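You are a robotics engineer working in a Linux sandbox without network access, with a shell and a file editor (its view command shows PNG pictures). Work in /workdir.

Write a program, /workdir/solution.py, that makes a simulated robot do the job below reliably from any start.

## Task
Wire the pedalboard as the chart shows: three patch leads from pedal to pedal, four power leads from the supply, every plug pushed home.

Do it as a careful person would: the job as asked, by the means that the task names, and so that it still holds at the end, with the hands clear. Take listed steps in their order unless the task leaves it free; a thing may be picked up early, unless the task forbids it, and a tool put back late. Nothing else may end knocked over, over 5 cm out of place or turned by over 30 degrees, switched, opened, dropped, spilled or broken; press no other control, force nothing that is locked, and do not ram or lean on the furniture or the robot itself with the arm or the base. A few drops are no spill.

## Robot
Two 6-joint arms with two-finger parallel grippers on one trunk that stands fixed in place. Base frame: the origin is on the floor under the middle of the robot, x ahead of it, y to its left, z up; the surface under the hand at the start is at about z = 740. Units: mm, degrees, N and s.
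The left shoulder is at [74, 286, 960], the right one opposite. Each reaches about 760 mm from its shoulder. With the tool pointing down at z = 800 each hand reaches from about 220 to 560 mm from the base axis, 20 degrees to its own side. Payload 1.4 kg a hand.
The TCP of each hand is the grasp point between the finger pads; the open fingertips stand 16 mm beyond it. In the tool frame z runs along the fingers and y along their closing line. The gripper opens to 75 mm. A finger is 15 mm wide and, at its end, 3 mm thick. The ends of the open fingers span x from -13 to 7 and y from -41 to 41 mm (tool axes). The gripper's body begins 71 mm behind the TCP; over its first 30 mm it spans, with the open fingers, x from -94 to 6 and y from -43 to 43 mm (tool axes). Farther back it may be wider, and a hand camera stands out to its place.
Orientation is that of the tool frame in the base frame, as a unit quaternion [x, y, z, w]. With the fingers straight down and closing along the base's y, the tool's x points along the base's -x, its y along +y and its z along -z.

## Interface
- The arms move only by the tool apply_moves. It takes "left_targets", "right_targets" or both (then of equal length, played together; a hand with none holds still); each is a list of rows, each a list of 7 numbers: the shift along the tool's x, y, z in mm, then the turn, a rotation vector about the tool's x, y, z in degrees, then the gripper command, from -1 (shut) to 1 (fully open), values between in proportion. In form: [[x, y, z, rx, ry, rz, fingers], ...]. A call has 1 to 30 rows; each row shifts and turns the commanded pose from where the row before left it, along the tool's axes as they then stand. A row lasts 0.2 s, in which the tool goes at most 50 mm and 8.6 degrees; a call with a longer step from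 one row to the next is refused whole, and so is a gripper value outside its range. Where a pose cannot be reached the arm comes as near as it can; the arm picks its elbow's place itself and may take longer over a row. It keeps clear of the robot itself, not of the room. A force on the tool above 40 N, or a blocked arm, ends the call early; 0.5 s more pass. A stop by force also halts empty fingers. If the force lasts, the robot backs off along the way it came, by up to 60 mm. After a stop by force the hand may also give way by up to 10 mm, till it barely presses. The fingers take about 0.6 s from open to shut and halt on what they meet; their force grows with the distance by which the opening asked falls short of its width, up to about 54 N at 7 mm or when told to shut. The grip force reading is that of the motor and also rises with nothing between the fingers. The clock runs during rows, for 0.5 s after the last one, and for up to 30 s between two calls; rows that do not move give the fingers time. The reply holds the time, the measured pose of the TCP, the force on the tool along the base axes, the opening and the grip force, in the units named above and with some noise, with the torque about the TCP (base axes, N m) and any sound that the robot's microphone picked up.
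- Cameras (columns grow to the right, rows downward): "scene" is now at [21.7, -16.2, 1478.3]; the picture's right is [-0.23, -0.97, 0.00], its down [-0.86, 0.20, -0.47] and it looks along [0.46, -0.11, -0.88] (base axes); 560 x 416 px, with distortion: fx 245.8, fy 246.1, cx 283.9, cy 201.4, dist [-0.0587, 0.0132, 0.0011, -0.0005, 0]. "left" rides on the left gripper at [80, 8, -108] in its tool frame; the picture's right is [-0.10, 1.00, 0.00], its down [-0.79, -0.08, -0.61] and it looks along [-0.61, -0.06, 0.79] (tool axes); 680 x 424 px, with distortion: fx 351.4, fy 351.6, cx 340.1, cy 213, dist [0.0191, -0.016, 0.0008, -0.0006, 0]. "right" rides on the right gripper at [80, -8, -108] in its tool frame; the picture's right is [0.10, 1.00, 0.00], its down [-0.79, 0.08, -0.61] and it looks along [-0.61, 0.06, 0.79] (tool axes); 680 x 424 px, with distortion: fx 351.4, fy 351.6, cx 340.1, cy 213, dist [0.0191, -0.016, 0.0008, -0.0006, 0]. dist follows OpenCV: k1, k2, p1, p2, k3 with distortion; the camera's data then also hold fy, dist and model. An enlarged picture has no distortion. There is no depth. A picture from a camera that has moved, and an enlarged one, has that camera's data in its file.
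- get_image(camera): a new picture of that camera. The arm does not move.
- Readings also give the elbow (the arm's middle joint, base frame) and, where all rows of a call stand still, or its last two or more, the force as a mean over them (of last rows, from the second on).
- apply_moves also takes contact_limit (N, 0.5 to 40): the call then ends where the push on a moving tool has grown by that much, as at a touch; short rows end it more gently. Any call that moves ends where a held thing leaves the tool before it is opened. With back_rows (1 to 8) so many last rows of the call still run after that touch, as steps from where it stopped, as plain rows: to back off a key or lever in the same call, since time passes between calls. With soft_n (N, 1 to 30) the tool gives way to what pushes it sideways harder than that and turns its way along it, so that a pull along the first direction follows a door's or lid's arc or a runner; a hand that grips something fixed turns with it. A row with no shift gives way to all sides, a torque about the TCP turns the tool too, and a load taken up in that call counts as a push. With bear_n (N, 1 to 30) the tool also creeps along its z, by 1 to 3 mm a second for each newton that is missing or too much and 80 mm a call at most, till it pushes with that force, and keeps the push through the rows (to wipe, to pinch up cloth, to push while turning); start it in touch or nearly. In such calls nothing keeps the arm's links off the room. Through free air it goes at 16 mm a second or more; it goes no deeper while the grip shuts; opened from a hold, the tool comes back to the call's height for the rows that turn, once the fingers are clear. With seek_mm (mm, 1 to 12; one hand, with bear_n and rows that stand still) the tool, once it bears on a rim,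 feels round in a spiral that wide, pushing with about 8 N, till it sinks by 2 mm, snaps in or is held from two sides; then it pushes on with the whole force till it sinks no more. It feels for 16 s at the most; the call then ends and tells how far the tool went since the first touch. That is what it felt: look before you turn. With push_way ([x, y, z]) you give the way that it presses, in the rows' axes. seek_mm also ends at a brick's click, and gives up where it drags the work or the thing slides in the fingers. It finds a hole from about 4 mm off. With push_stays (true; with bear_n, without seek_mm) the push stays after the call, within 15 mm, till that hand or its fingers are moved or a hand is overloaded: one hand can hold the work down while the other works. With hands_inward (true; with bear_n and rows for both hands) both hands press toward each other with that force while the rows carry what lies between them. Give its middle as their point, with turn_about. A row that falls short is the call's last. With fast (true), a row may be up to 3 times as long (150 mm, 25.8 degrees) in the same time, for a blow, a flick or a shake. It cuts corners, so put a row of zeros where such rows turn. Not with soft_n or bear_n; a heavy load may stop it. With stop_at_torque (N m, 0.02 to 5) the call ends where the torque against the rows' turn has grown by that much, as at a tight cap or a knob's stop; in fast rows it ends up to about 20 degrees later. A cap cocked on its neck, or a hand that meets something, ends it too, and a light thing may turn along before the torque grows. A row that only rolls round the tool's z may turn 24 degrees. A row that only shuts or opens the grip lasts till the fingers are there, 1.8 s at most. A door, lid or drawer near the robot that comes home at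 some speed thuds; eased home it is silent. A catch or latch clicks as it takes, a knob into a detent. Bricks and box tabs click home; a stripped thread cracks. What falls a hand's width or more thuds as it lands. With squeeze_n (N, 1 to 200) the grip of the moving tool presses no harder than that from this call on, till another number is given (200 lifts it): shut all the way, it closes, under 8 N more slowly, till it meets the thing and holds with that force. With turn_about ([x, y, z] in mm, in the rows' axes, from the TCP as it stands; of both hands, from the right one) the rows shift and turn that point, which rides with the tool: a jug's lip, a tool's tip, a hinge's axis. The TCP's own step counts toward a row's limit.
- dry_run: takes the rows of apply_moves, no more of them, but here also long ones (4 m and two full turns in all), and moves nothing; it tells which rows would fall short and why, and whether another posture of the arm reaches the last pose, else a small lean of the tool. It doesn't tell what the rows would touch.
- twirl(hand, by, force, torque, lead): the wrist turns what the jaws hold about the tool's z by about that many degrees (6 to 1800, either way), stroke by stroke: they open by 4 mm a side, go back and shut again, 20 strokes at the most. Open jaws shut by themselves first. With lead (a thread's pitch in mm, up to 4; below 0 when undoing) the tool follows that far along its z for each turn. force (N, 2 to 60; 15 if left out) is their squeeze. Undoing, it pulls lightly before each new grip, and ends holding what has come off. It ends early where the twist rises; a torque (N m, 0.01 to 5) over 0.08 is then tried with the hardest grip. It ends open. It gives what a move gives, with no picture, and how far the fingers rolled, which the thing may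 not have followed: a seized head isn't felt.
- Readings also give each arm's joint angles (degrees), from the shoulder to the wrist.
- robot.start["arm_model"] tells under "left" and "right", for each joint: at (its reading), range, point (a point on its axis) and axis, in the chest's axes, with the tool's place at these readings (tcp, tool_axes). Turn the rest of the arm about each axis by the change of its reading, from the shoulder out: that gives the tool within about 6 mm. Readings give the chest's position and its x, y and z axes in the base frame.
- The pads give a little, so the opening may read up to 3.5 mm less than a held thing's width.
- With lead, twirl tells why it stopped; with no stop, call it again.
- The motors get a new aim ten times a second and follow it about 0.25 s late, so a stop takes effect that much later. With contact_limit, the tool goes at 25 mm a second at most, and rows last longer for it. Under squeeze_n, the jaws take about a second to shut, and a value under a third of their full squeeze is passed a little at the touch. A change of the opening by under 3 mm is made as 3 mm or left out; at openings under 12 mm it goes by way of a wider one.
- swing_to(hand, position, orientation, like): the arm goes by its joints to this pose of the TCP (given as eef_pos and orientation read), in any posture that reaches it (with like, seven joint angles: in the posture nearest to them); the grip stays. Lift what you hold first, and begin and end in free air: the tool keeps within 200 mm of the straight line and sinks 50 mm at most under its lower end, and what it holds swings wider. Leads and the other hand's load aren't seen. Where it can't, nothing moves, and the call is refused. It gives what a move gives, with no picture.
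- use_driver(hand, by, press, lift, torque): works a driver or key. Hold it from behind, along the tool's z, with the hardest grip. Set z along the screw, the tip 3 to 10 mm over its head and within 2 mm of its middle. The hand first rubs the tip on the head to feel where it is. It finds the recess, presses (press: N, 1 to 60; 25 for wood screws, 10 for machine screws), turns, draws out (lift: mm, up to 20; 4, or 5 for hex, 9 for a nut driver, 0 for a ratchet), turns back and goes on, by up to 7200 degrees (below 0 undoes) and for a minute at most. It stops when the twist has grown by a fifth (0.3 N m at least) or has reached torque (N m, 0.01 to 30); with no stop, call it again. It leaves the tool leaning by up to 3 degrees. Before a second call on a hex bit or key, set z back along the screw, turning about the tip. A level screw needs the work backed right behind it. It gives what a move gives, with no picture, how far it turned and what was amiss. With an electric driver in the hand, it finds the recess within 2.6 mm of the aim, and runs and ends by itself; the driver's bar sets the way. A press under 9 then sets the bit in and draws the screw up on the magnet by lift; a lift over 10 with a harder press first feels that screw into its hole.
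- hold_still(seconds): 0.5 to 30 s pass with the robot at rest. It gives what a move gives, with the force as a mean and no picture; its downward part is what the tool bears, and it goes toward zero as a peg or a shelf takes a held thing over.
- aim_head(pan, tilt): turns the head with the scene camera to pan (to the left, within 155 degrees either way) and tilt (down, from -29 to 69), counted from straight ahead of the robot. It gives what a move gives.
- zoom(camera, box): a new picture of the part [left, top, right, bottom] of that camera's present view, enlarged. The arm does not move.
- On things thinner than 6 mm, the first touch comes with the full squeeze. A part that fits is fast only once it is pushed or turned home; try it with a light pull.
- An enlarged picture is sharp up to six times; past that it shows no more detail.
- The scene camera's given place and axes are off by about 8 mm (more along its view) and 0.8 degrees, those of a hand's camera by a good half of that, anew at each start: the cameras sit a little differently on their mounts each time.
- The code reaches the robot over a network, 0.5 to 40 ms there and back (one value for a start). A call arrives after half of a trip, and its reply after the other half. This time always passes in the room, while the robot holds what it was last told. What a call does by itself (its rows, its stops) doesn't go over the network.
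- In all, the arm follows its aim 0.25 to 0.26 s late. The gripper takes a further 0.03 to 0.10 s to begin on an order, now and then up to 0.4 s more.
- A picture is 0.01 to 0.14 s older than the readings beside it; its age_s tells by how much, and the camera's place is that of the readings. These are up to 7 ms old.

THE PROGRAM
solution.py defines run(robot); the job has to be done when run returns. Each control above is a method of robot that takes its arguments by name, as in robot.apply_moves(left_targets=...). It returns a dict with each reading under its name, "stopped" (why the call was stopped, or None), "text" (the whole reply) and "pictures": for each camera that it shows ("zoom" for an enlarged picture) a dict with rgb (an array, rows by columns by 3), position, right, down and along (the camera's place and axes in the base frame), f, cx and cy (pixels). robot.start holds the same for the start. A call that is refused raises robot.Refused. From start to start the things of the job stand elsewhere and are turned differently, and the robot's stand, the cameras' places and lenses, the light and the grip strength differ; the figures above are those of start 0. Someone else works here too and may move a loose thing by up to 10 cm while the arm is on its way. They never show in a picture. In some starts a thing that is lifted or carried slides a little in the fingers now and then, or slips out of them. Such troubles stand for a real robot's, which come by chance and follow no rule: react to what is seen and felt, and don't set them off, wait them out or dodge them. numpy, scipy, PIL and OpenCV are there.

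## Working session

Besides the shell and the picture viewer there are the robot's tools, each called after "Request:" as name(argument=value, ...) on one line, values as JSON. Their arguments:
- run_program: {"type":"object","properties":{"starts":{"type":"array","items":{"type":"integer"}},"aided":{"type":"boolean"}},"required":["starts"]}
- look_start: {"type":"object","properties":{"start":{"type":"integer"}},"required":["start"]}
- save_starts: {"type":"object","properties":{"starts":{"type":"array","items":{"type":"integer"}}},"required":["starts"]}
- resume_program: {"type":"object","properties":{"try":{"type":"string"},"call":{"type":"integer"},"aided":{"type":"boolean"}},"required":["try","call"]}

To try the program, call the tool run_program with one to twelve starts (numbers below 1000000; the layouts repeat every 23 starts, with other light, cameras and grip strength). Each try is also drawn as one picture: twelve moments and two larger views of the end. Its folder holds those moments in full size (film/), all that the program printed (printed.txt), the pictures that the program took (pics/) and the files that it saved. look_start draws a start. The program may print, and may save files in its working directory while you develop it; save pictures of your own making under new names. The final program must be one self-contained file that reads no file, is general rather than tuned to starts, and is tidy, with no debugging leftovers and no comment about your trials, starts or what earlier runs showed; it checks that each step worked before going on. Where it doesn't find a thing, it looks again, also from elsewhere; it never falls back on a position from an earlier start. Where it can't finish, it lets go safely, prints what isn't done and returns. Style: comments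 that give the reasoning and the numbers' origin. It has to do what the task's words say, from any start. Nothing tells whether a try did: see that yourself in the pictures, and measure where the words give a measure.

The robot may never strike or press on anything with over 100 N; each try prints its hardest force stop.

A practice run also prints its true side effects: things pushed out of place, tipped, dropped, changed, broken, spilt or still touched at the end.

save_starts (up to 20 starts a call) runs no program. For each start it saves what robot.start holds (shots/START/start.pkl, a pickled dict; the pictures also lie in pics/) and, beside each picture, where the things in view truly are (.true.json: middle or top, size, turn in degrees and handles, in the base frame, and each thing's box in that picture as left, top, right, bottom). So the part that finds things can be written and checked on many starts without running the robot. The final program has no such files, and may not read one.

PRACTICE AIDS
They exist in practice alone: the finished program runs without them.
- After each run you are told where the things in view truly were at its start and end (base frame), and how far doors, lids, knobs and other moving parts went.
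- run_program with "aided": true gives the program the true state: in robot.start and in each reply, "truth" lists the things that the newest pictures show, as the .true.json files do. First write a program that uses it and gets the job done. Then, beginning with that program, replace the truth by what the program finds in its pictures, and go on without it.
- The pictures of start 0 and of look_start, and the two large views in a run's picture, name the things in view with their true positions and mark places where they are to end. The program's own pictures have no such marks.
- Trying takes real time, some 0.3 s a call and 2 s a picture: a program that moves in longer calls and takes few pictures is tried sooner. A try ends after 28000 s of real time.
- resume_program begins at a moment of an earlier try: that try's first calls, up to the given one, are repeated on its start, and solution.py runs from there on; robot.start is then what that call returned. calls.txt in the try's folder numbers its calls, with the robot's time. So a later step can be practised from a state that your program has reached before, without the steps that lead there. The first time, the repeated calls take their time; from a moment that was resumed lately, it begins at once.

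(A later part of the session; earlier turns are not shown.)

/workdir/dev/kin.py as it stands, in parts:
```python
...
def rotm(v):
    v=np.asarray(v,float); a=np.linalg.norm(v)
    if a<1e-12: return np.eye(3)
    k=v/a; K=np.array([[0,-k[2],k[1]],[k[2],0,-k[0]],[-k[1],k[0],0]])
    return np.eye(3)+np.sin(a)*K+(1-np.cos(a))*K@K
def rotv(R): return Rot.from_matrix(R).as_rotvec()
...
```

View /workdir/dev/m1.png

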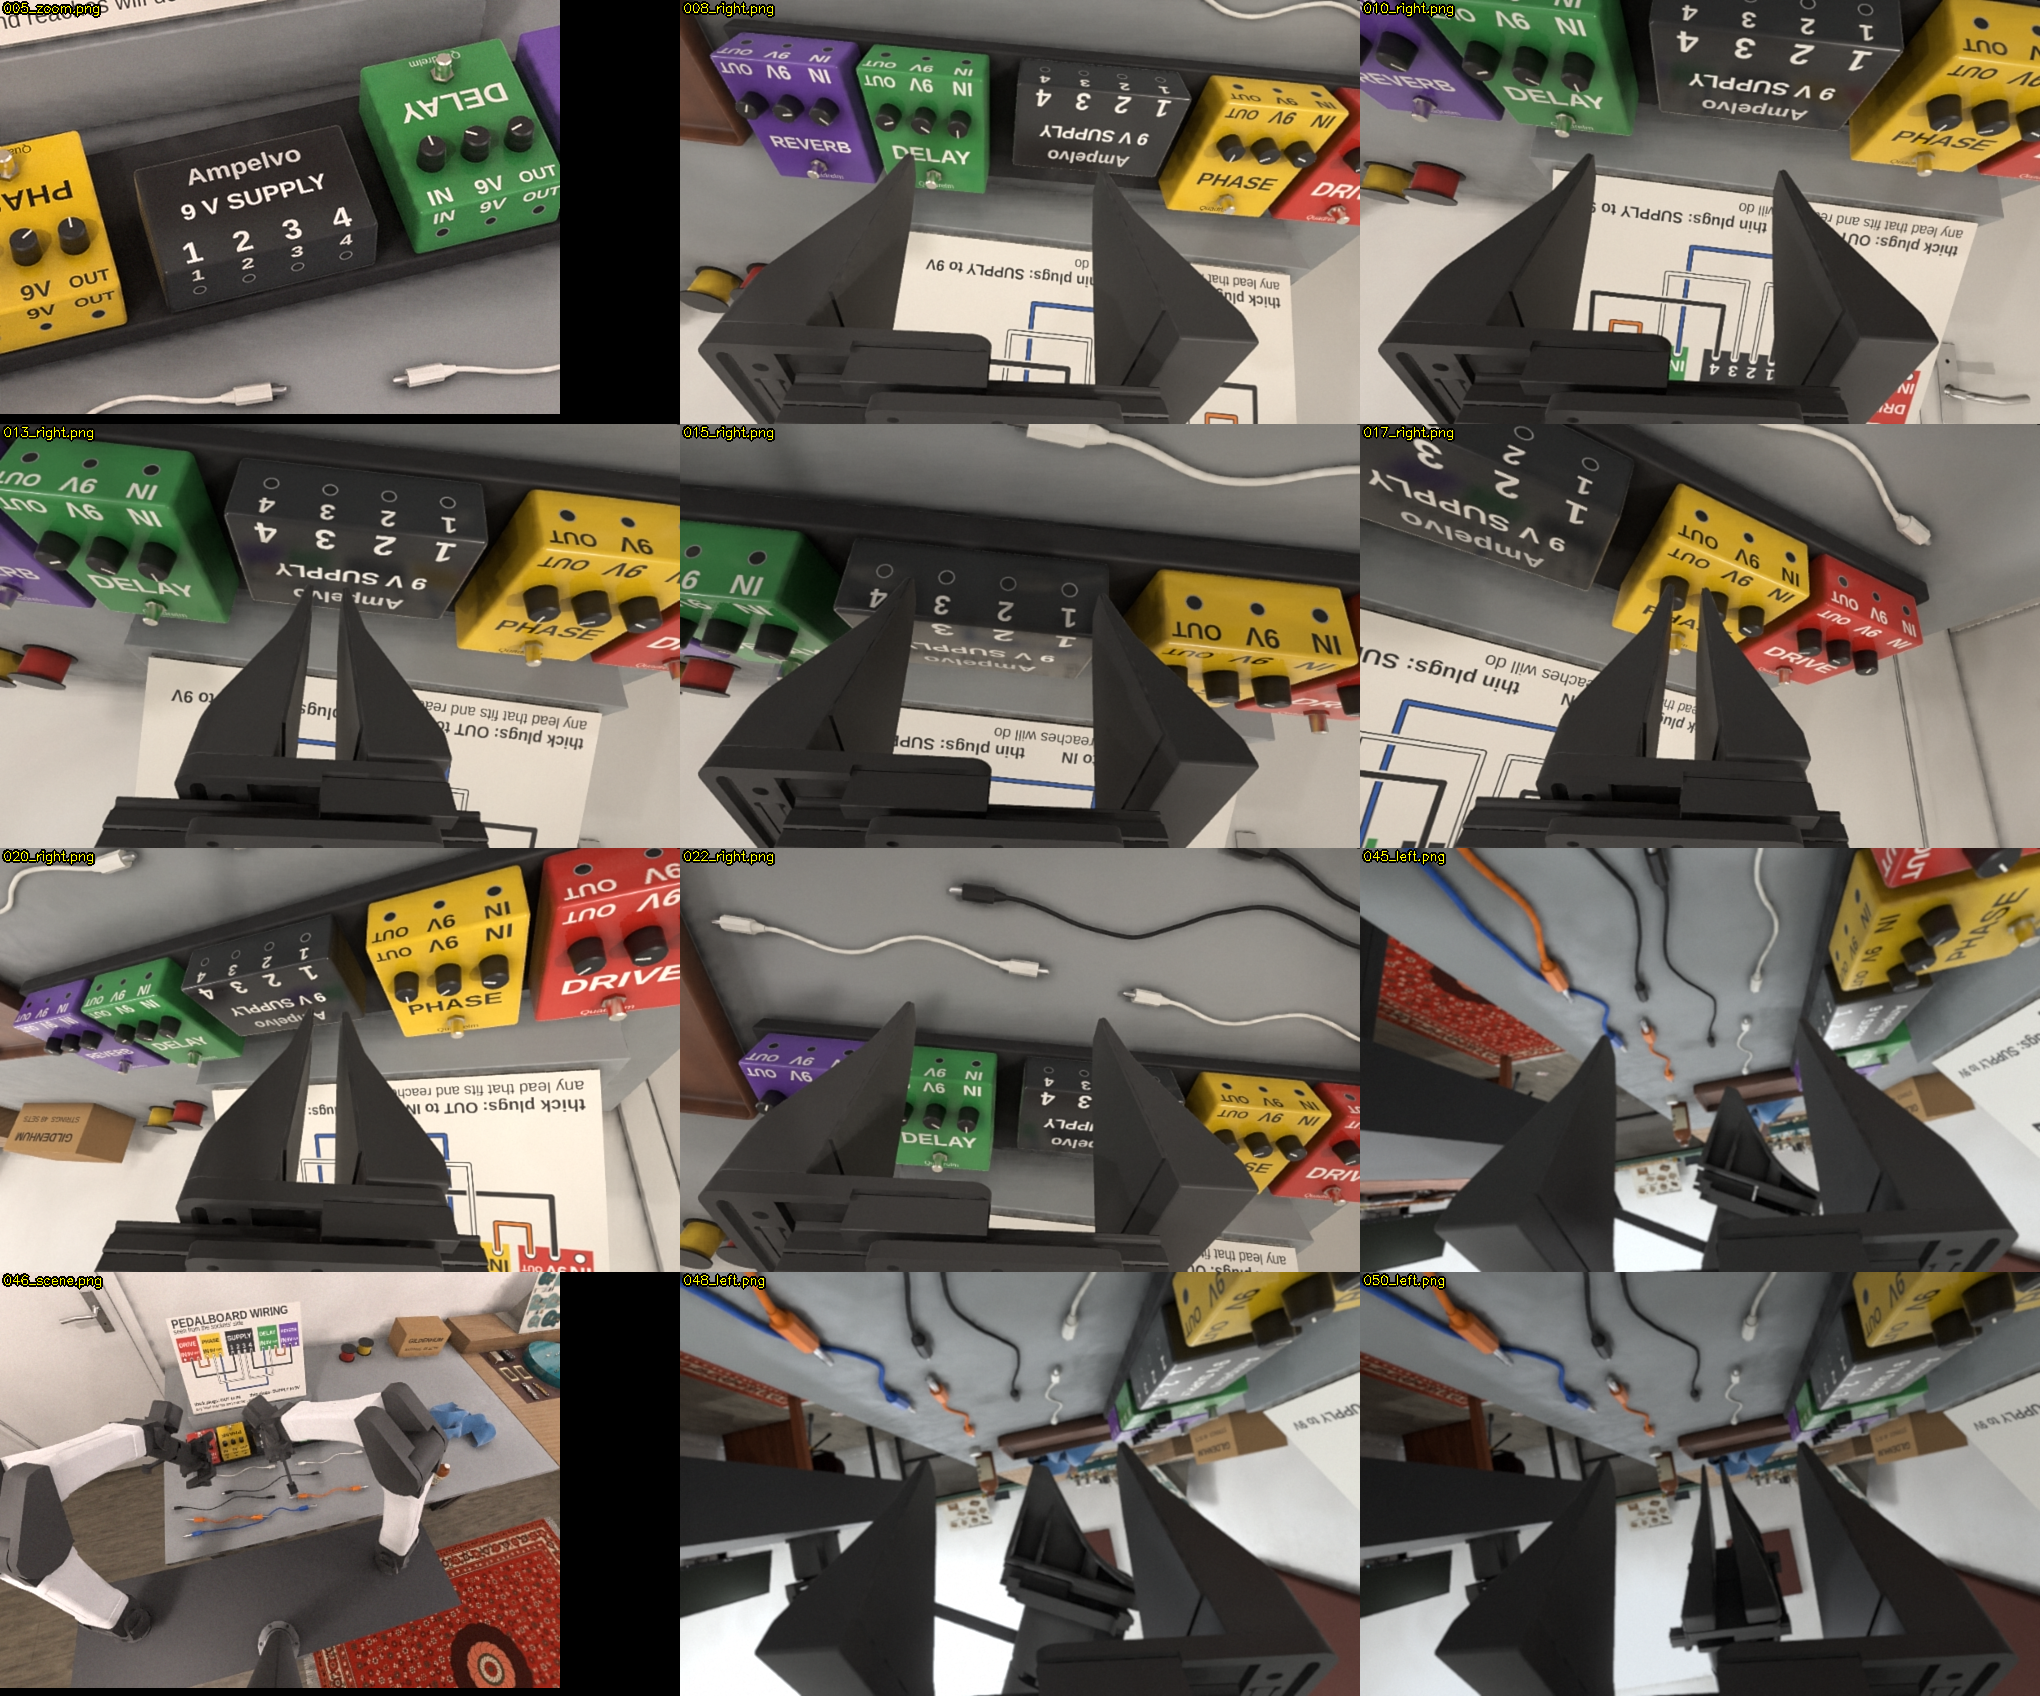

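```bash
cd /workdir; cat > dev/ba1.py <<'E'
import sys,pickle,cv2; sys.path.insert(0,'/workdir/dev')
from kin import *
from scipy.optimize import least_squares
from scipy.sparse import lil_matrix
log=pickle.load(open(sys.argv[1],'rb'))
class V: pass
views=[]
for tag,r in log[1:]:
    p=list(r['pictures'].values())[0]; v=V(); v.rgb=p['rgb']; v.cam=r['cam']; v.reading=r['reading']
    v.K=np.array([[p['f'],0,p['cx']],[0,p.get('fy',p['f']),p['cy']],[0,0,1]]); v.dist=np.array(p.get('dist',[0]*5),float)
    v.R=Rot.from_matrix(np.array([p['right'],p['down'],p['along']]).T).as_matrix(); v.p=np.array(p['position'],float); v.truth=r.get('truth')
    views.append(v)
views=views[1:18]
def proj(v,X,R=None,p=None):
    R=v.R if R is None else R; p=v.p if p is None else p
    return cv2.projectPoints(X.reshape(-1,3),rotv(R.T),-R.T@p,v.K,v.dist)[0].reshape(-1,2)
# warp on approximate planes, then SIFT
planes={'top':(np.array([500,220,805.]),np.array([0,-1,0.]),np.array([1,0,0.]),(560,160)),'front':(np.array([535,220,745.]),np.array([0,-1,0.]),np.array([0,0,1.]),(560,70)),
 'table':(np.array([280,320,745.]),np.array([0,-1,0.]),np.array([1,0,0.]),(760,230))}
sift=cv2.SIFT_create(contrastThreshold=0.03); S=2.5
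feats={}
for i,v in enumerate(views):
    for n,(o,a,b,sz) in planes.items():
        u,w=np.meshgrid(np.arange(sz[0]*S)/S,np.arange(sz[1]*S)/S)
        X=o+u[...,None]*a+w[...,None]*b
        uv=proj(v,X).reshape(*u.shape,2).astype(np.float32)
        zc=(X-v.p)@v.R; bad=(zc[...,2]<20)|(np.hypot(zc[...,0],zc[...,1])>1.3*zc[...,2]); uv[bad]=-100
        im=cv2.remap(cv2.cvtColor(v.rgb,cv2.COLOR_RGB2GRAY),uv,None,cv2.INTER_CUBIC)
        m=cv2.erode(((uv[...,0]>2)&(uv[...,1]>2)&(uv[...,0]<v.rgb.shape[1]-3)&(uv[...,1]<v.rgb.shape[0]-3)).astype(np.uint8),np.ones((15,15)))
        kp,d=sift.detectAndCompute(im,m)
        if len(kp)<2: continue
        P=np.array([k.pt for k in kp])-0.25
        px=proj(v,o+P[:,:1]/S*a+P[:,1:]/S*b)
        feats[i,n]=(P/S,d,px,np.array([k.size for k in kp])/S,np.array([k.angle for k in kp]))
def ray(v,px): 
    q=cv2.undistortPoints(px.reshape(-1,1,2),v.K,v.dist).reshape(-1,2); return np.c_[q,np.ones(len(q))]
par={}
def find(a):
    while par.setdefault(a,a)!=a: a=par[a]
    return a
bf=cv2.BFMatcher()
for (i,n) in feats:
    for j in range(i+1,len(views)):
        if (j,n) not in feats: continue
        A,B=feats[i,n],feats[j,n]
        D=np.sqrt(np.maximum(0,(A[1]**2).sum(1)[:,None]+(B[1]**2).sum(1)[None]-2*A[1]@B[1].T))
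        D[np.linalg.norm(A[0][:,None]-B[0][None],axis=2)>40]=1e3
        D[np.abs((A[4][:,None]-B[4][None]+180)%360-180)>25]=1e3
        o=np.sort(D,1); m=D.argmin(1); ok=(o[:,0]<0.7*o[:,1])&(o[:,0]<220)&(D.argmin(0)[m]==np.arange(len(m)))&(A[3]<6)
        a=np.nonzero(ok)[0]
        if len(a)<8: continue
        if n!='table':
            H,inl=cv2.findHomography(ray(views[i],A[2][a])[:,:2],ray(views[j],B[2][m[a]])[:,:2],cv2.RANSAC,0.003)
            if H is None or inl.sum()<8: continue
            a=a[inl.ravel()>0]
        else: continue
        for x in a: par[find((i,n,x))]=find((j,n,m[x]))
tr={}
for a in list(par): tr.setdefault(find(a),[]).append(a)
tracks=[t for t in tr.values() if len(t)>=3 and len({a[0] for a in t})==len(t)]
print(len(tracks),np.bincount([a[0] for t in tracks for a in t]))
oi=np.array([a[0] for t in tracks for a in t]); ot=np.array([k for k,t in enumerate(tracks) for a in t])
obs=np.array([ray(views[a[0]],feats[a[0],a[1]][2][a[2]])[0,:2] for t in tracks for a in t])
X0=[]
for t in tracks:
    o,a,b,_=planes[t[0][1]]; P=np.mean([feats[x[0],x[1]][0][x[2]] for x in t],0); X0.append(o+P[0]*a+P[1]*b)
nv=len(views); f=np.array([v.K[0,0] for v in views])
ci=np.array([0,0,0]+list(range(3,nv)))
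def cams(x):
    c=x[:nv*6].reshape(nv,6)[ci]
    return np.array([rotm(c[i,:3]/300)@views[i].R for i in range(nv)]),np.array([views[i].p+c[i,3:] for i in range(nv)])
def res(x):
    R,p=cams(x); X=x[nv*6:].reshape(-1,3)
    z=np.einsum('nij,ni->nj',R[oi],X[ot]-p[oi])
    e=(z[:,:2]/z[:,2:]-obs)*f[oi,None]/0.4
    w=np.tile([1/15]*3+[1/6]*3,(nv,1)); w[0]=[1/4]*3+[1/6]*3
    return np.r_[e.ravel(),x[:nv*6]*w.ravel()]
x=np.r_[np.zeros(nv*6),np.ravel(X0)]
Sp=lil_matrix((len(oi)*2+nv*6,len(x)),dtype=int)
for k in range(len(oi)):
    Sp[2*k:2*k+2,ci[oi[k]]*6:ci[oi[k]]*6+6]=1; Sp[2*k:2*k+2,nv*6+ot[k]*3:nv*6+ot[k]*3+3]=1
for k in range(nv*6): Sp[len(oi)*2+k,k]=1
from scipy.optimize._numdiff import approx_derivative, group_columns
import scipy.sparse as sp
from scipy.sparse.linalg import spsolve
Sp=Sp.tocsr(); grp=group_columns(Sp)
for it in range(30):
    e=res(x); c=max(1.5,40*0.7**it); w=1/(1+(e/c)**2); w[len(oi)*2:]=1
    Jm=approx_derivative(res,x,sparsity=(Sp,grp),abs_step=1e-3,method='2-point'); W=sp.diags(w)
    x=x-spsolve((Jm.T@W@Jm+1e-4*sp.eye(len(x))).tocsc(),Jm.T@(w*e))
print('median err',np.median(np.abs(res(x)[:len(oi)*2]))*0.4)
R,p=cams(x); X=x[nv*6:].reshape(-1,3)
for i,v in enumerate(views):
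    v.Rt,v.pt=R[i],p[i]; dR=R[i]@v.R.T
    s=''
    if v.cam!='scene':
        t=np.array(v.reading[v.cam+'_eef_pos']); s=(p[i]+dR@(t-v.p)-t).round(1),v.reading[v.cam+'_joint angles']
    print(i,v.cam,np.degrees(rotv(dR)).round(2),(p[i]-v.p).round(1),s)
kind=np.array([t[0][1] for t in tracks])
for n in('top','front'):
    print(n); Y=X[kind==n]
    for y0 in range(-320,200,40):
        m=(Y[:,1]>y0)&(Y[:,1]<y0+40)
        if m.sum(): print(y0,m.sum(),np.median(Y[m],0).round(1),Y[m].min(0).round(1),Y[m].max(0).round(1))
pickle.dump(([v.__dict__ for v in views],X,kind),open('/workdir/dev/ba1.pkl','wb'))
E
time python3 dev/ba1.py runs/005_start0/log.pkl
```

```text
720 [148 335 192 346 376 369 142 237 259 241 185 192 222  63 137 175  97]
median err 0.09180487345714881
0 scene [-0.22 -0.02 -0.12] [  6.  -11.4  11.5] 
1 scene [-0.22 -0.02 -0.12] [  6.  -11.4  11.5] 
2 scene [-0.22 -0.02 -0.12] [  6.  -11.4  11.5] 
3 right [-1.98 -0.39  1.39] [2.4 3.5 2.1] (array([2.9, 2.7, 2.5]), [15.4, 39.9, 0.0, 56.1, 74.3, 92.4, 15.3])
4 right [-2.18 -0.56  0.5 ] [-0.4  4.3  2.7] (array([-0. ,  3.8,  3.6]), [21.2, 24.7, 0.0, 97.0, 25.7, 101.6, 17.6])
5 right [-2.23 -0.81  0.84] [0.1 4.  2.4] (array([0.9, 3.3, 3.8]), [23.5, 36.1, 0.0, 85.1, 35.4, 100.3, 21.4])
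6 right [-2.23 -0.96  0.66] [0.1 4.3 2.4] (array([0.9, 3.6, 4.2]), [28.0, 36.3, 0.0, 98.3, 18.2, 103.4, 24.8])
7 right [-2.16 -1.23  0.69] [-1.8  5.1  3.2] (array([-1.1,  4. ,  3.4]), [34.2, 41.8, 0.0, 75.4, 37.4, 94.4, 8.8])
8 right [-2.29 -1.63  1.32] [ 1.3  2.6 -0.3] (array([4.1, 2.7, 4.6]), [38.9, 42.2, 0.0, 64.6, 61.5, 112.2, 61.3])
9 right [-1.99 -0.78  1.97] [2.1 4.6 0.8] (array([3.3, 3.7, 1.7]), [14.8, 30.0, 0.0, 84.8, 64.9, 90.2, 14.9])
10 left [ 0.96 -3.04 -4.27] [-1.8 -1.4 -5.5] (array([ 2.1, -7.3, -0.4]), [22.0, 45.9, 0.0, 46.4, 78.7, 93.5, 21.4])
11 left [ 2.33 -2.76 -3.2 ] [ 0.  -1.9 -0.5] (array([ 1.4, -7.4,  5.2]), [28.6, 30.3, 0.0, 88.8, 30.1, 105.7, 24.3])
12 left [ 1.8  -2.81 -3.63] [-0.4 -1.6 -2.6] (array([ 1.8, -7.4,  3. ]), [30.2, 42.0, 0.0, 74.5, 41.3, 102.7, 27.7])
13 left [ 1.87 -2.79 -3.49] [-0.4 -1.8 -1.6] (array([ 1.3, -7.8,  4.1]), [34.7, 41.8, 0.0, 88.0, 24.6, 106.4, 30.8])
14 left [ 1.15 -3.63 -3.62] [ 1.4 -4.4 -3.7] (array([ 1.5, -9.9,  1.7]), [39.6, 51.7, 0.0, 57.8, 45.8, 96.3, 13.7])
15 left [ 1.05 -1.61 -3.85] [-4.3 -3.7 -3.8] (array([  0.1, -10.2,   0.1]), [44.1, 57.3, 0.0, 36.8, 76.0, 113.0, 67.0])
16 left [ 0.37 -3.27 -4.59] [-4.3 -2.1 -7. ] (array([ 0.9, -8.2, -2.2]), [22.7, 33.1, 0.0, 80.7, 66.3, 90.6, 22.9])
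top
-320 17 [ 531.8 -287.4  802.9] [ 528.2 -293.8  801.5] [ 600.7 -280.2  806.8]
-280 48 [ 589.  -255.3  803. ] [ 523.1 -275.9  793.3] [ 627.9 -241.3  817.5]
-240 43 [ 591.7 -226.3  803.3] [ 519.7 -238.6  801.5] [ 630.1 -215.1  804.6]
-200 14 [ 521.1 -162.7  804. ] [ 516.1 -166.6  803.5] [ 532.  -160.   804.3]
-160 105 [ 552.9 -132.1  804.1] [ 517.6 -159.9  802.1] [ 581.2 -120.7  804.9]
-120 100 [556.4 -99.2 804.4] [ 515.2 -119.   803.6] [578.  -80.8 805.4]
-80 28 [524.  -70.6 804.7] [512.9 -79.  803.9] [569.1 -66.5 805.2]
-40 34 [517.4  -9.2 805.3] [511.6 -25.  804.9] [586.1  -1.4 807.2]
0 66 [576.6  20.7 805.4] [5.088e+02 4.000e-01 8.043e+02] [619.9  39.7 806.3]
40 32 [574.   51.5 805.7] [507.5  42.1 804.8] [583.4  58.2 806.2]
80 18 [575.  115.2 806.2] [509.8  90.3 806. ] [610.5 120.  806.7]
120 21 [575.6 142.  806.4] [566.5 121.1 806. ] [610.5 156.8 806.9]
160 4 [572.2 161.2 806.6] [565.5 161.1 806.5] [578.5 162.6 806.8]
front
-320 3 [ 528.2 -284.5  803. ] [ 527.4 -288.8  802. ] [ 530.4 -284.1  803.1]
-280 18 [ 524.9 -251.1  802.7] [ 518.2 -275.6  791.7] [ 532.1 -244.4  804.6]
-240 13 [ 521.4 -221.1  802.1] [ 516.2 -227.1  798.4] [ 530.7 -207.5  804.2]
-200 15 [ 516.8 -161.9  802. ] [ 513.  -179.2  792. ] [ 528.7 -160.1  804.1]
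-160 18 [ 512.7 -130.9  793.8] [ 511.5 -159.6  781.1] [ 539.2 -127.7  804.5]
-120 16 [510.3 -99.9 797.8] [ 509.4 -102.7  789. ] [553.6 -83.7 805. ]
-80 17 [508.8 -70.4 794.2] [508.2 -73.1 787.8] [517.3 -64.6 804.6]
-40 24 [506.  -15.7 799.8] [505.1 -22.7 794.2] [517.9  -1.3 807.1]
0 22 [504.1  21.4 798.2] [503.3  14.4 782.6] [517.6  30.9 805.3]
40 9 [502.2  52.6 800.8] [502.   46.8 794. ] [502.6  57.3 801. ]
80 19 [500.4  95.1 801.3] [498.6  85.2 795.3] [535.6 120.  822.3]
120 4 [512.2 120.1 805.9] [498.4 120.1 801.8] [513.4 126.1 807. ]
real	0m22.018s
user	0m19.785s
sys	0m5.564s
```

```bash
cd /workdir; cat > dev/ortho.py <<'E'
import sys,pickle,cv2; sys.path.insert(0,'/workdir/dev')
from kin import *
vs,X,kind=pickle.load(open('/workdir/dev/ba1.pkl','rb'))
def fitplane(Y,n0,d0):
    n=np.array(n0,float); c=np.array(d0,float)
    for t in (4,2,1,0.7,0.5):
        m=np.abs((Y-c)@n)<t; c=Y[m].mean(0); w=np.linalg.svd(Y[m]-c)[2][2]; n=w*np.sign(w@n)
    print(m.sum(),n,c); return n,c
nz,cz=fitplane(X[kind=='top'],[0,0,1],[550,0,805])
F=X[(kind=='front')&((X-cz)@nz<-3)]
nx,cx=fitplane(F,[0.997,0.075,0],[506,-15,795])
print('angle',np.degrees(np.arccos(nx@nz)))
nx=nx-(nx@nz)*nz; nx/=np.linalg.norm(nx)
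for t in range(1):
    m=np.abs((F-cx)@nx)<1.5
    B=np.array([nx,np.cross(nz,nx),nz]).T
    L=(F[m]-cx)@B; k=np.polyfit(L[:,1],L[:,0],1); print(k)
    B=B@rotm([0,0,-k[0]])
o=cx+((cz-cx)@nz)*nz; o=o+B[:,1]*(-115-o[1])
L=(F-o)@B
for y0 in range(-240,280,30):
    m=(L[:,1]>y0)&(L[:,1]<y0+30)&(np.abs(L[:,0])<4)
    if m.sum(): print(y0,m.sum(),np.median(L[m,0]).round(2))
pickle.dump((B,o),open('/workdir/dev/frame.pkl','wb'))
def warp(v,P):
    uv=cv2.projectPoints((P.reshape(-1,3)@B.T+o),rotv(v['Rt'].T),-v['Rt'].T@v['pt'],v['K'],v['dist'])[0].reshape(*P.shape[:2],2).astype(np.float32)
    z=(P@B.T+o-v['pt'])@v['Rt']; uv[np.hypot(z[...,0],z[...,1])>1.3*z[...,2]]=-50
    return cv2.remap(v['rgb'],uv,None,cv2.INTER_CUBIC)[...,::-1]
S=3
y,z=np.meshgrid(np.arange(320,-240,-1/S),np.arange(5,-65,-1/S))
ims=[warp(vs[i],np.dstack([0*y,y,z])) for i in (0,2,3,6,13)]
y,x=np.meshgrid(np.arange(320,-240,-1/S),np.arange(135,-10,-1/S))
ims.append(np.maximum(warp(vs[0],np.dstack([x,y,0*y])),warp(vs[2],np.dstack([x,y,0*y]))))
im=np.ascontiguousarray(np.vstack(ims))
for yy in range(320,-240,-20):
    cv2.line(im,((320-yy)*S,0),((320-yy)*S,6),(0,255,255)); cv2.putText(im,str(yy),((320-yy)*S+2,14),0,0.4,(0,255,255))
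for k in range(5):
    for zz in range(0,-65,-10): cv2.line(im,(0,k*210+(5-zz)*S),(12,k*210+(5-zz)*S),(0,255,255)); cv2.putText(im,str(zz),(14,k*210+(5-zz)*S+4),0,0.4,(0,255,255))
cv2.imwrite('/workdir/dev/m1.png',im)
E
python3 dev/ortho.py
```

```text
489 [ 0.00305899 -0.00877135  0.99995685] [556.37485782 -89.23607606 804.48993512]
106 [ 0.99859702  0.05243945 -0.00735566] [507.28128353 -43.82118022 796.68999085]
angle 90.27276432829838
[6.12770529e-05 2.25239596e-04]
-150 4 -0.03
-120 4 -0.09
-60 9 0.06
-30 9 0.07
0 13 -0.01
30 13 0.06
90 16 0.03
120 18 0.04
150 9 -0.02
180 6 -0.04
210 7 -0.09
240 1 0.05
```

View /workdir/dev/m1.png

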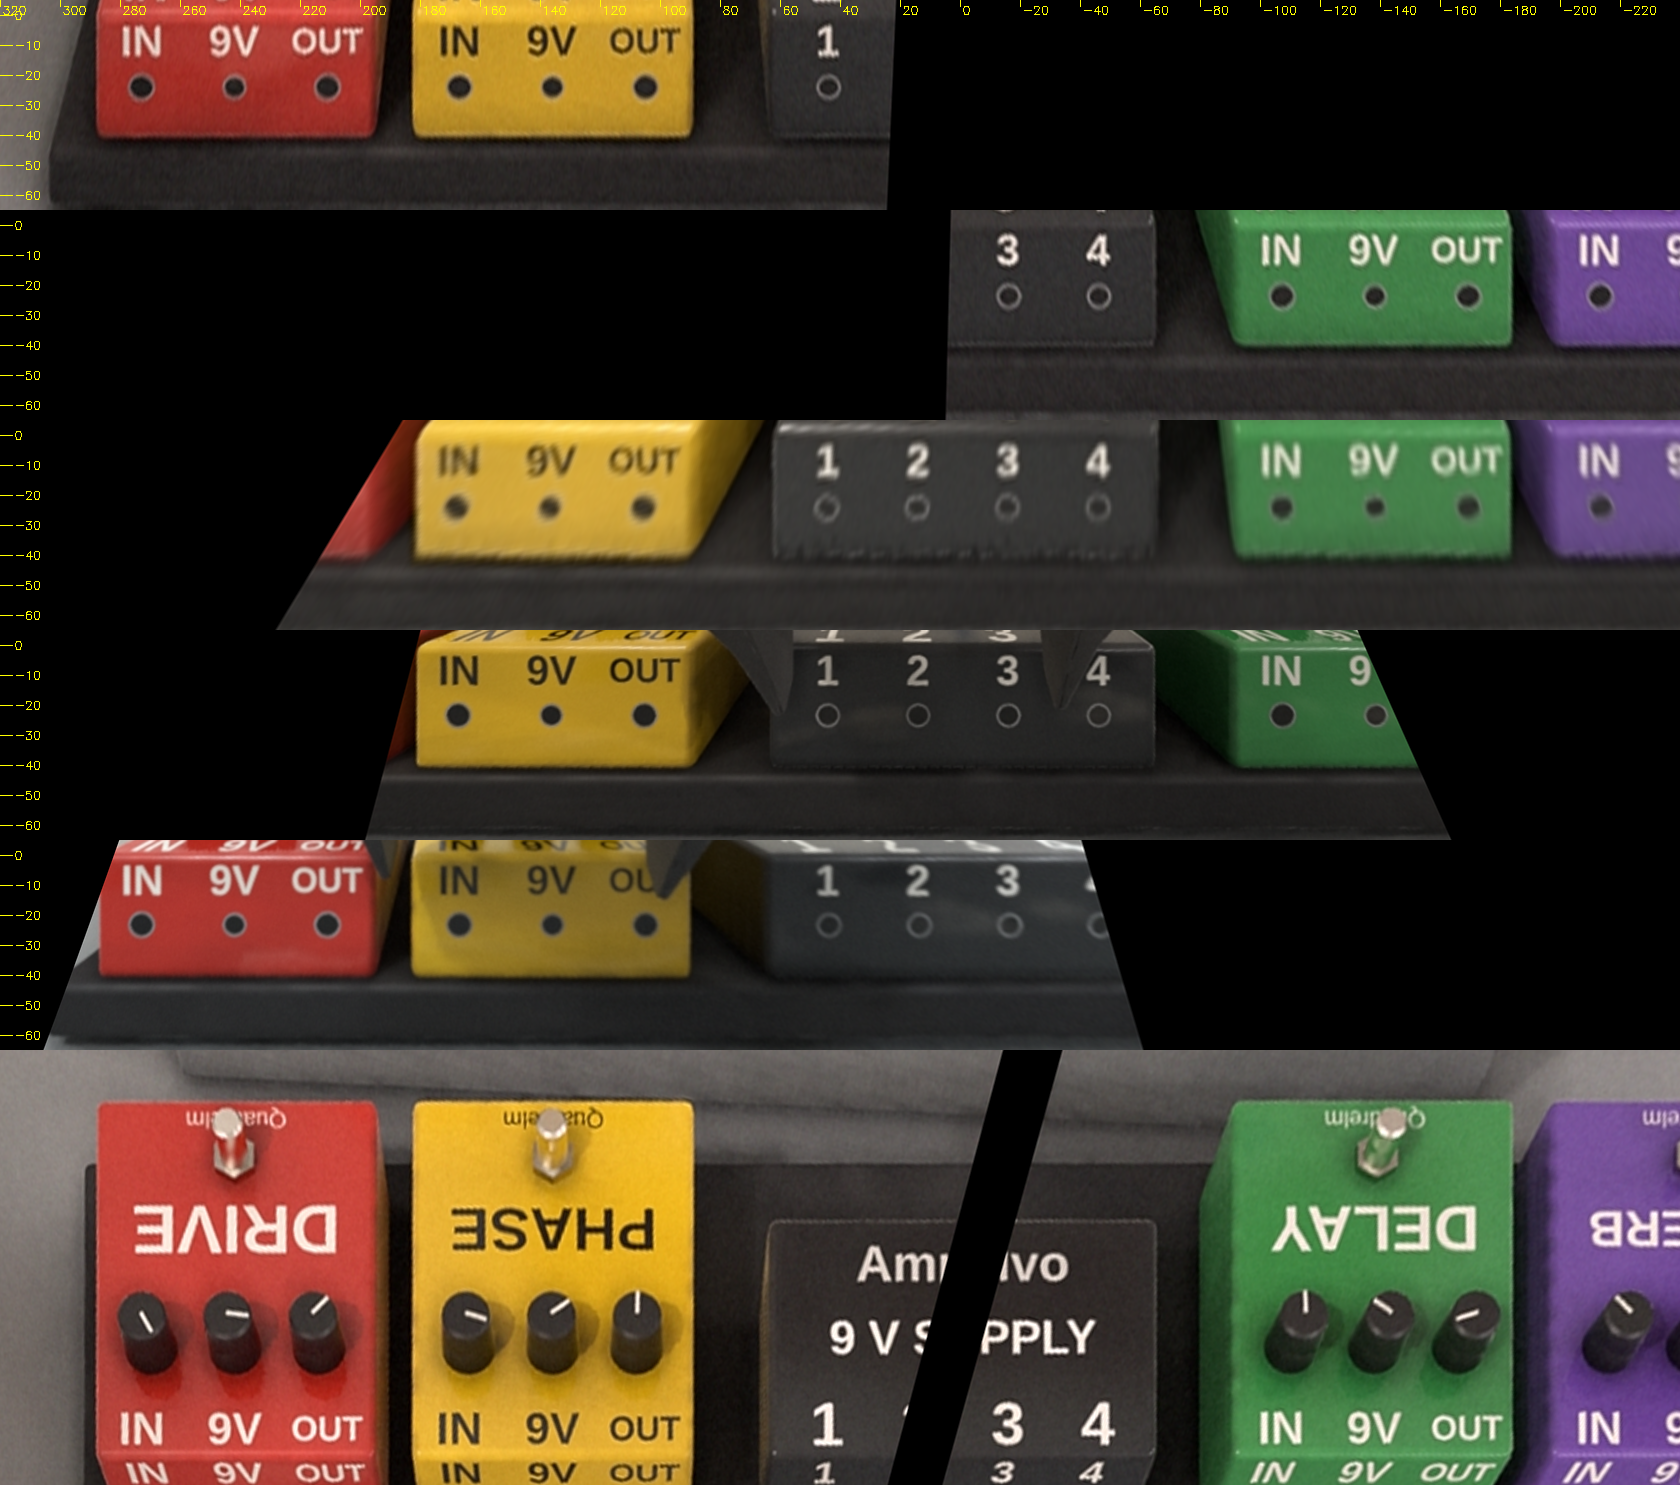

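```bash
cd /workdir; cat > dev/lab.py <<'E'
import sys,pickle,cv2; sys.path.insert(0,'/workdir/dev')
exec(open('/workdir/dev/ortho.py').read().split('S=3')[0])
S=8
def boxes(im,dark,x0,y0):
    g=im.astype(float); g=g[...,1] if dark else g.min(2)
    bg=np.median(g); fg=np.percentile(g,2 if dark else 98); m=(g-bg)/(fg-bg)>0.5
    n,l,st,c=cv2.connectedComponentsWithStats(m.astype(np.uint8))
    return [(round(y0-(s[0]-.5)/S,1),round(y0-(s[0]+s[2]-.5)/S,1),round(x0-(s[1]-.5)/S,1),round(x0-(s[1]+s[3]-.5)/S,1)) for s in sorted(st[1:].tolist()) if s[4]>200]
out=[]
for name,yc,vi,vf in (('DRIVE',242,0,13),('PHASE',136,0,6),('SUP',-1,1,5),('DELAY',-138,2,5),('REVERB',-244,2,2)):
    hw=60 if name=='SUP' else 44.5
    for lo,hi in ((1.5,16),(62,86)) if name!='SUP' else ((1.5,22),(30,48)):
        y,x=np.meshgrid(np.arange(yc+hw,yc-hw,-1/S),np.arange(hi,lo,-1/S))
        im=warp(vs[vi],np.dstack([x,y,0*y])); print(name,'top',boxes(im,name=='PHASE',hi,hw))
    y,z=np.meshgrid(np.arange(yc+hw,yc-hw,-1/S),np.arange(-2,-17,-1/S))
    im=warp(vs[vf],np.dstack([0*y,y,z])); print(name,'front',boxes(im,name=='PHASE',-2,hw))
y,z=np.meshgrid(np.arange(185,-10,-1/S),np.arange(3,-45,-1/S))
im=warp(vs[6],np.dstack([0*y,y,z]))
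from PIL import Image, ImageDraw, ImageFont
I=Image.new('RGB',(im.shape[1],260)); d=ImageDraw.Draw(I); f=ImageFont.load_default(100)
d.text((10,10),'IN 9V OUT 1 2 3 4',font=f,stroke_width=2); d.text((10,130),'DRIVE PHASE REVERB DELAY',font=f,stroke_width=2)
cv2.imwrite('/workdir/dev/m1.png',np.vstack([im,np.array(I)]))
E
python3 dev/lab.py | sed 's/np.float64//g' | tail -15
```

```text
DRIVE top [(37.7, 35.3, 14.3, 3.7), (33.3, 24.2, 14.2, 3.7), (8.6, 1.3, 14.2, 3.7), (0.3, -8.8, 14.1, 3.8), (-19.3, -27.3, 13.2, 4.8), (-28.3, -35.3, 12.9, 4.8), (-36.1, -42.7, 12.9, 4.9)]
DRIVE top [(33.4, 20.6, 83.3, 67.4), (18.8, 4.4, 83.3, 67.4), (2.6, -0.8, 83.3, 67.4), (-3.3, -17.3, 83.2, 67.4), (-19.7, -33.8, 83.3, 67.6)]
DRIVE front [(37.1, 34.7, -3.2, -13.2), (33.1, 24.4, -3.3, -13.3), (8.1, 1.2, -3.2, -13.3), (0.6, -8.1, -3.3, -13.1), (-19.3, -27.3, -4.1, -12.4), (-28.3, -35.3, -4.2, -12.4), (-35.9, -42.6, -4.2, -12.3)]
PHASE top [(37.7, 35.6, 14.2, 3.8), (33.4, 24.4, 14.2, 3.8), (8.6, 1.4, 14.2, 3.9), (0.4, -8.7, 14.2, 3.9), (-19.3, -27.1, 13.1, 4.9), (-28.3, -35.1, 12.9, 4.9), (-36.1, -42.4, 12.9, 5.2)]
PHASE top [(33.6, 22.4, 82.2, 68.6), (20.1, 8.4, 82.3, 68.3), (6.7, -6.2, 82.3, 68.6), (-8.2, -20.1, 82.3, 68.4), (-22.3, -33.6, 82.2, 68.6)]
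PHASE front [(37.3, 35.2, -3.6, -13.1), (33.3, 24.9, -3.6, -13.2), (8.2, 1.7, -3.4, -13.2), (0.7, -7.8, -3.7, -13.1), (-19.2, -27.1, -4.3, -12.2), (-28.3, -35.1, -4.4, -12.3), (-35.8, -42.6, -4.4, -12.1)]
SUP top [(49.9, 40.2, 17.4, 3.2), (20.1, 10.3, 17.4, 3.2), (-9.8, -19.6, 17.3, 3.3), (-39.3, -50.4, 17.6, 3.3)]
SUP top [(44.2, 36.4, 44.8, 33.6), (31.3, 21.4, 44.8, 33.7), (16.2, 7.1, 44.9, 33.4), (5.4, -4.1, 44.8, 33.6), (-5.9, -14.9, 44.8, 33.7), (-16.4, -25.4, 44.8, 33.7), (-26.8, -34.9, 44.8, 33.7), (-34.7, -43.8, 44.9, 33.7)]
SUP front [(48.4, 41.7, -3.3, -13.4), (18.7, 11.7, -3.2, -13.6), (-11.4, -18.2, -3.3, -13.3), (-41.1, -48.8, -3.4, -13.3)]
DELAY top [(37.9, 35.6, 14.6, 3.8), (33.6, 24.4, 14.6, 3.8), (8.7, 1.4, 14.6, 3.9), (0.6, -8.7, 14.3, 4.1), (-19.3, -27.2, 13.3, 5.1), (-28.3, -35.2, 13.2, 5.1), (-36.1, -42.6, 13.2, 5.3)]
DELAY top [(34.1, 21.3, 83.1, 68.2), (21.7, 8.1, 83.1, 68.4), (6.6, -4.3, 83.1, 68.4), (-6.3, -18.3, 82.9, 68.4), (-20.6, -33.7, 83.1, 68.3)]
DELAY front [(37.3, 35.2, -3.4, -13.4), (33.4, 24.8, -3.3, -13.4), (8.3, 1.4, -3.3, -13.2), (0.9, -7.9, -3.3, -13.2), (-19.2, -27.2, -4.1, -12.4), (-28.2, -35.3, -4.2, -12.6), (-38.3, -40.3, -7.3, -12.2)]
REVERB top [(37.9, 35.6, 14.6, 3.8), (33.6, 24.4, 14.6, 3.8), (8.6, 1.4, 14.4, 3.9), (0.4, -8.8, 14.3, 4.1), (-19.4, -27.2, 13.3, 5.1), (-28.3, -35.2, 13.2, 5.1), (-36.1, -42.7, 13.2, 5.3)]
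REVERB top [(33.9, 23.7, 81.4, 69.7), (21.7, 11.4, 81.4, 69.7), (10.1, 0.6, 81.4, 69.7), (-0.9, -11.2, 81.3, 69.8), (-12.3, -21.8, 81.4, 69.8), (-23.6, -33.8, 81.4, 69.7)]
REVERB front [(37.3, 35.2, -3.2, -13.3), (33.4, 24.8, -3.2, -13.3), (8.3, 1.4, -3.2, -13.3), (0.8, -7.8, -3.2, -13.1), (-19.2, -27.2, -3.9, -12.4), (-28.3, -35.3, -4.1, -12.4), (-35.9, -42.6, -3.9, -12.2)]
```

View /workdir/dev/m1.png

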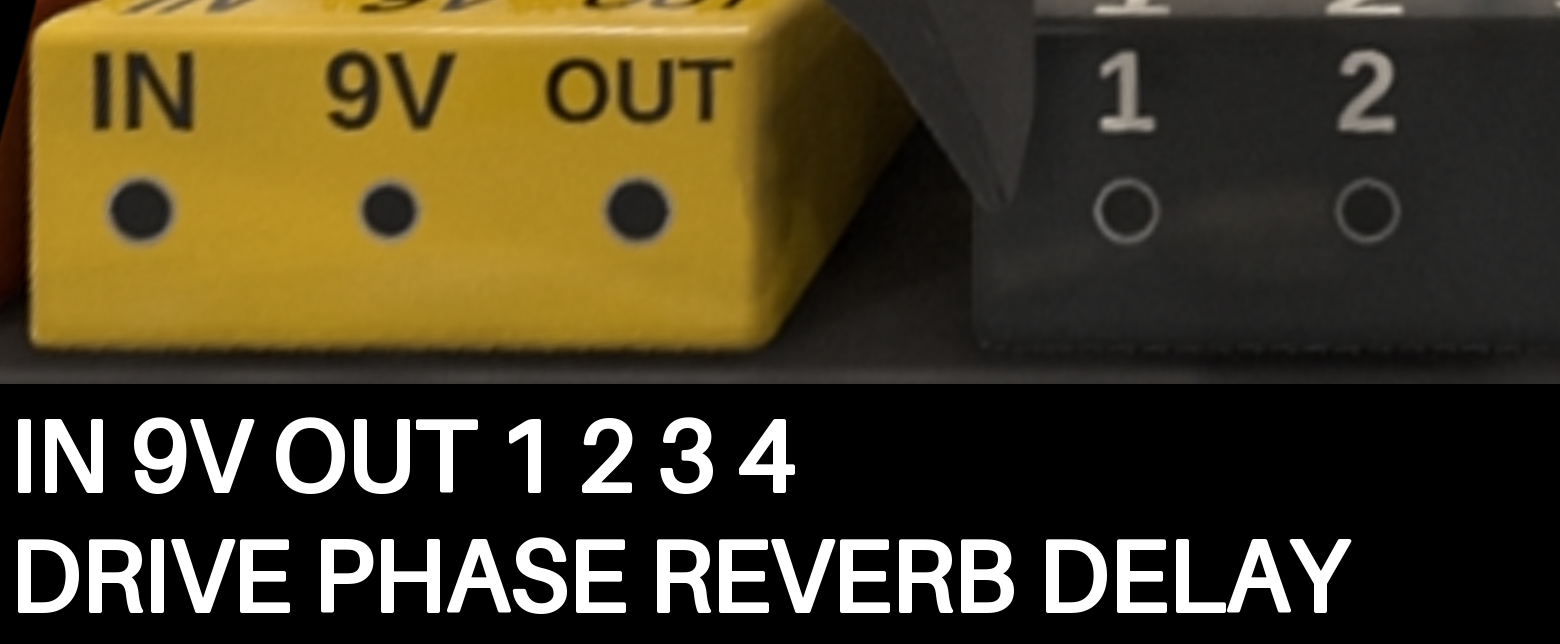

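```bash
cd /workdir; cat > dev/trk.py <<'E'
import numpy as np, cv2
from kin import *
from PIL import Image, ImageDraw, ImageFont
EX,EY,EZ=np.eye(3)
class View:
    def __init__(s,pic):
        s.rgb=pic['rgb']; s.f=np.array([pic['f'],pic.get('fy',pic['f'])]); s.c=np.array([pic['cx'],pic['cy']])
        s.dist=np.array(pic.get('dist',np.zeros(5)),float)
        s.R=Rot.from_matrix(np.array([pic['right'],pic['down'],pic['along']]).T).as_matrix(); s.p=np.array(pic['position'],float)
        s.size=np.array(s.rgb.shape[1::-1])
    def project(s,X):
        z=(np.asarray(X)-s.p)@s.R
        d=np.maximum(z[...,2],1e-3); x=np.clip(z[...,0]/d,-1.7,1.7); y=np.clip(z[...,1]/d,-1.7,1.7)
        k1,k2,p1,p2,k3=s.dist; r=x*x+y*y; k=1+r*(k1+r*(k2+r*k3))
        return np.stack([x*k+2*p1*x*y+p2*(r+2*x*x),y*k+p1*(r+2*y*y)+2*p2*x*y],-1)*s.f+s.c
    def rays(s,px):
        K=np.array([[s.f[0],0,s.c[0]],[0,s.f[1],s.c[1]],[0,0,1]])
        q=cv2.undistortPoints(np.asarray(px,float).reshape(-1,1,2),K,s.dist).reshape(-1,2)
        return np.c_[q,np.ones(len(q))]@s.R.T
    def inside(s,px,m=2): return ((px>m)&(px<s.size-1-m)).all(-1)
    def sample(s,X,im=None):
        return cv2.remap(s.rgb if im is None else im,s.project(X).astype(np.float32),None,cv2.INTER_LINEAR,borderMode=cv2.BORDER_REPLICATE)
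PEDALS={'DRIVE':243.,'PHASE':137.,'DELAY':-137.,'REVERB':-243.}
TOP=23.5
S=3
def lettering(text,w,h):
    im=Image.new('L',(900,160)); d=ImageDraw.Draw(im); d.text((20,20),text,255,ImageFont.load_default(100),stroke_width=2)
    if text=='1':
        l,t,r,b=im.getbbox(); d.rectangle((l,b-11,r+16,b-1),255)
    g=cv2.resize(np.float32(im.crop(im.getbbox())),(round(w*S),round(h*S)),interpolation=cv2.INTER_AREA)
    return cv2.GaussianBlur(np.pad(g,2*S),(0,0),1.0)
def ring(r,face):
    d=np.hypot(*np.mgrid[-7*S:7*S+1,-7*S:7*S+1])/S
    return cv2.GaussianBlur(np.float32(np.where(d<r,0,np.where(d<r+.7,150,face))),(0,0),1.0)
def marks():
    out=[]
    ch={'DRIVE':([0,1,0],[1,0,0]),'PHASE':([-1,0,0],[1,0,0]),'DELAY':([1,0,0],[0,1,0]),'REVERB':([0,1,0],[0,0,1])}
    for n,y in PEDALS.items():
        ink,paint=ch[n]
        out.append((n,np.array([75.4,y,TOP]),EY,EX,lettering(n,67.5,{'DRIVE':15.8,'PHASE':14,'DELAY':14.8,'REVERB':11.7}[n]),ink))
        for t,dy,w,h,r in(('IN',31,12.6,10,3.6),('9V',0,16.2,10,3.15),('OUT',-31,23.3,8.2,3.6)):
            out.append((n+t+'f',np.array([0,y+dy,15.2]),-EY,-EZ,lettering(t,w,h),ink))
            out.append((n+t+'t',np.array([9,y+dy,TOP]),-EY,-EX,lettering(t,w*(1 if t=='OUT' else 1.06),h*(1 if t=='OUT' else 1.06)),ink))
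            out.append((n+t+'r',np.array([0,y+dy,0]),-EY,-EZ,ring(r,200),paint))
    g=[.3,.4,.3]
    for i in range(4):
        y=45-30*i
        out.append(('S%df'%(i+1),np.array([0,y,15.2]),-EY,-EZ,lettering(str(i+1),7.7 if i==3 else 6.9,10),g))
        out.append(('S%dt'%(i+1),np.array([10.3,y,TOP]),-EY,-EX,lettering(str(i+1),11 if i==3 else 9.8,14.2),g))
        out.append(('S%dr'%(i+1),np.array([0,y,0]),-EY,-EZ,ring(3.15,15),g))
    out.append(('SUP',np.array([39.3,0,TOP]),-EY,-EX,lettering('9 V SUPPLY',88,11.2),g))
    return out
MARKS=marks()
def match(v,reach,least=0.62):
    out=[]
    for k,(n,o,a,b,T,ch) in enumerate(MARKS):
        ray=(o-v.p)/np.linalg.norm(o-v.p)
        if ray@np.cross(a,b)<0.2 or not v.inside(v.project(o),-reach): continue
        if reach>15 and n[-1]=='r': continue
        m=int(reach*S); h,w=T.shape
        i,j=np.mgrid[-m:h+m,-m:w+m]
        X=o+((j-(w-1)/2)/S)[...,None]*a+((i-(h-1)/2)/S)[...,None]*b
        im=v.sample(X).astype(np.float32)@np.float32(ch)
        sc=cv2.matchTemplate(im,T,cv2.TM_CCOEFF_NORMED)
        y,x=np.unravel_index(sc.argmax(),sc.shape)
        if sc[y,x]<least or not(0<y<2*m and 0<x<2*m): continue
        if not v.inside(v.project(X[[y,y,y+h-1,y+h-1],[x,x+w-1,x,x+w-1]]),0).all(): continue
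        sub=lambda l,c,r:0.5*(l-r)/min(l-2*c+r,-1e-9)
        P=o+(x-m+sub(*sc[y,x-1:x+2]))/S*a+(y-m+sub(*sc[y-1:y+2,x]))/S*b
        out.append((k,v.project(P),sc[y,x]))
    return out
def fit(v,X,px,p0,R0,sp,sr,start):
    """camera pose by robust GN; step = (shift, turn about camera)"""
    W0=np.diag([1/sp**2]*3+[1/np.radians(sr)**2]*3)
    for c in np.r_[np.geomspace(start,1,10),1,1]:
        uv=v.project(X); Jm=[]
        for e in np.eye(3): Jm.append((v.project(X-0.01*e)-uv)/0.01)
        for e in np.eye(3): Jm.append((v.project(X-1e-4*np.cross(e,X-v.p))-uv)/1e-4)
        Jm=np.stack(Jm,-1)
        sg=np.hypot(0.2,0.12*v.f[0]/((X-v.p)@v.R[:,2]))
        e=(px-uv)/sg[:,None]; Jm/=sg[:,None,None]; n=np.linalg.norm(e,axis=1)
        w=1/(1+(n/(2.5*c))**2)**2
        H=np.einsum('n,nia,nib->ab',w,Jm,Jm); g=np.einsum('n,nia,ni->a',w,Jm,e)
        d=np.linalg.solve(H/c**2+W0,g/c**2+W0@np.r_[p0-v.p,rotv(R0@v.R.T)])
        v.p=v.p+d[:3]; v.R=rotm(d[3:])@v.R
    return H,n
def track(v,sp=8,sr=4,reaches=(32,10,3)):
    p0,R0=v.p.copy(),v.R.copy()
    for reach in reaches:
        m=match(v,reach)
        if len(m)<3: return None
        X=np.array([MARKS[k][1] for k,_,_ in m]); px=np.array([a[1] for a in m])
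        H,n=fit(v,X,px,p0,R0,sp,sr,reach*2)
    return m,H,n
E
cat > dev/t1.py <<'E'
import sys,pickle,time; sys.path.insert(0,'/workdir/dev')
from trk import *
log=pickle.load(open('runs/005_start0/log.pkl','rb'))
B,o=pickle.load(open('dev/frame.pkl','rb')); o=o+B@[0,-1,-23.5]
print(o,np.degrees(rotv(B)))
for tag,r in log[1:]:
    v=View(list(r['pictures'].values())[0]); v.p=(v.p-o)@B; v.R=B.T@v.R; p0,R0=v.p,v.R
    t=time.time(); a=track(v)
    if a is None: print(tag,'none'); continue
    m,H,n=a
    print(tag,len(m),(n<3).sum(),np.median(n).round(2),np.median([x[2] for x in m]).round(2),(v.p-p0).round(1),np.degrees(rotv(v.R@R0.T)).round(2),round(time.time()-t,2))
E
python3 dev/t1.py
```

```text
[ 511.00692695 -115.69227315  780.89564041] [0.50704137 0.16207485 2.99939055]
scene 13 13 0.59 0.75 [-4.3 -8.9  5.1] [-0.42 -0.71 -0.25] 0.38
scene 23 21 0.6 0.96 [ -3.6 -10.4   5.8] [-0.27 -0.73 -0.18] 0.17
scene 27 24 0.73 0.95 [ -7.4 -16.8   4.2] [ 0.07 -1.01  0.08] 0.23
scene 26 25 0.81 0.96 [ -0.5 -12.1   5.4] [-0.22 -0.57 -0.13] 0.21
right 43 39 0.83 0.93 [-2.6  3.  -1.1] [-1.96 -1.49  1.39] 0.32
right 17 14 0.81 0.95 [-0.2  3.   2.6] [-2.01 -0.42  0.7 ] 0.24
right 28 25 1.34 0.95 [-1.7  3.3  0. ] [-2.18 -1.62  0.92] 0.26
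right 23 22 1.31 0.94 [-0.8  3.8 -0.3] [-2.24 -1.78  0.73] 0.23
right 25 24 0.85 0.95 [-4.4  5.4  0.9] [-2.31 -2.16  0.57] 0.24
right 45 42 1.12 0.92 [ 0.1  1.9 -1.2] [-2.28 -1.89  1.42] 0.37
right 29 28 0.81 0.91 [-0.9  4.1 -2.6] [-2.01 -1.58  2.  ] 0.33
left 27 26 0.96 0.88 [-3.7 -0.9 -6.1] [ 0.79 -3.54 -4.27] 0.26
left 11 11 0.63 0.92 [-0.7 -2.7  0.3] [ 2.38 -2.84 -2.96] 0.22
left 26 24 0.89 0.93 [-1.  -2.  -2.8] [ 1.77 -3.08 -3.51] 0.23
left 25 22 1.36 0.91 [-1.8 -1.8 -3.9] [ 1.75 -3.76 -3.46] 0.24
left 29 27 1.07 0.86 [-1.8 -5.3 -5.6] [ 1.2  -4.79 -3.38] 0.3
left 32 29 0.92 0.88 [-7.  -3.4 -6.1] [ 0.95 -2.48 -3.85] 0.25
left 22 21 0.68 0.83 [-4.2 -0.9 -7.2] [ 0.13 -3.39 -4.71] 0.27
left none
scene none
left none
left none
```

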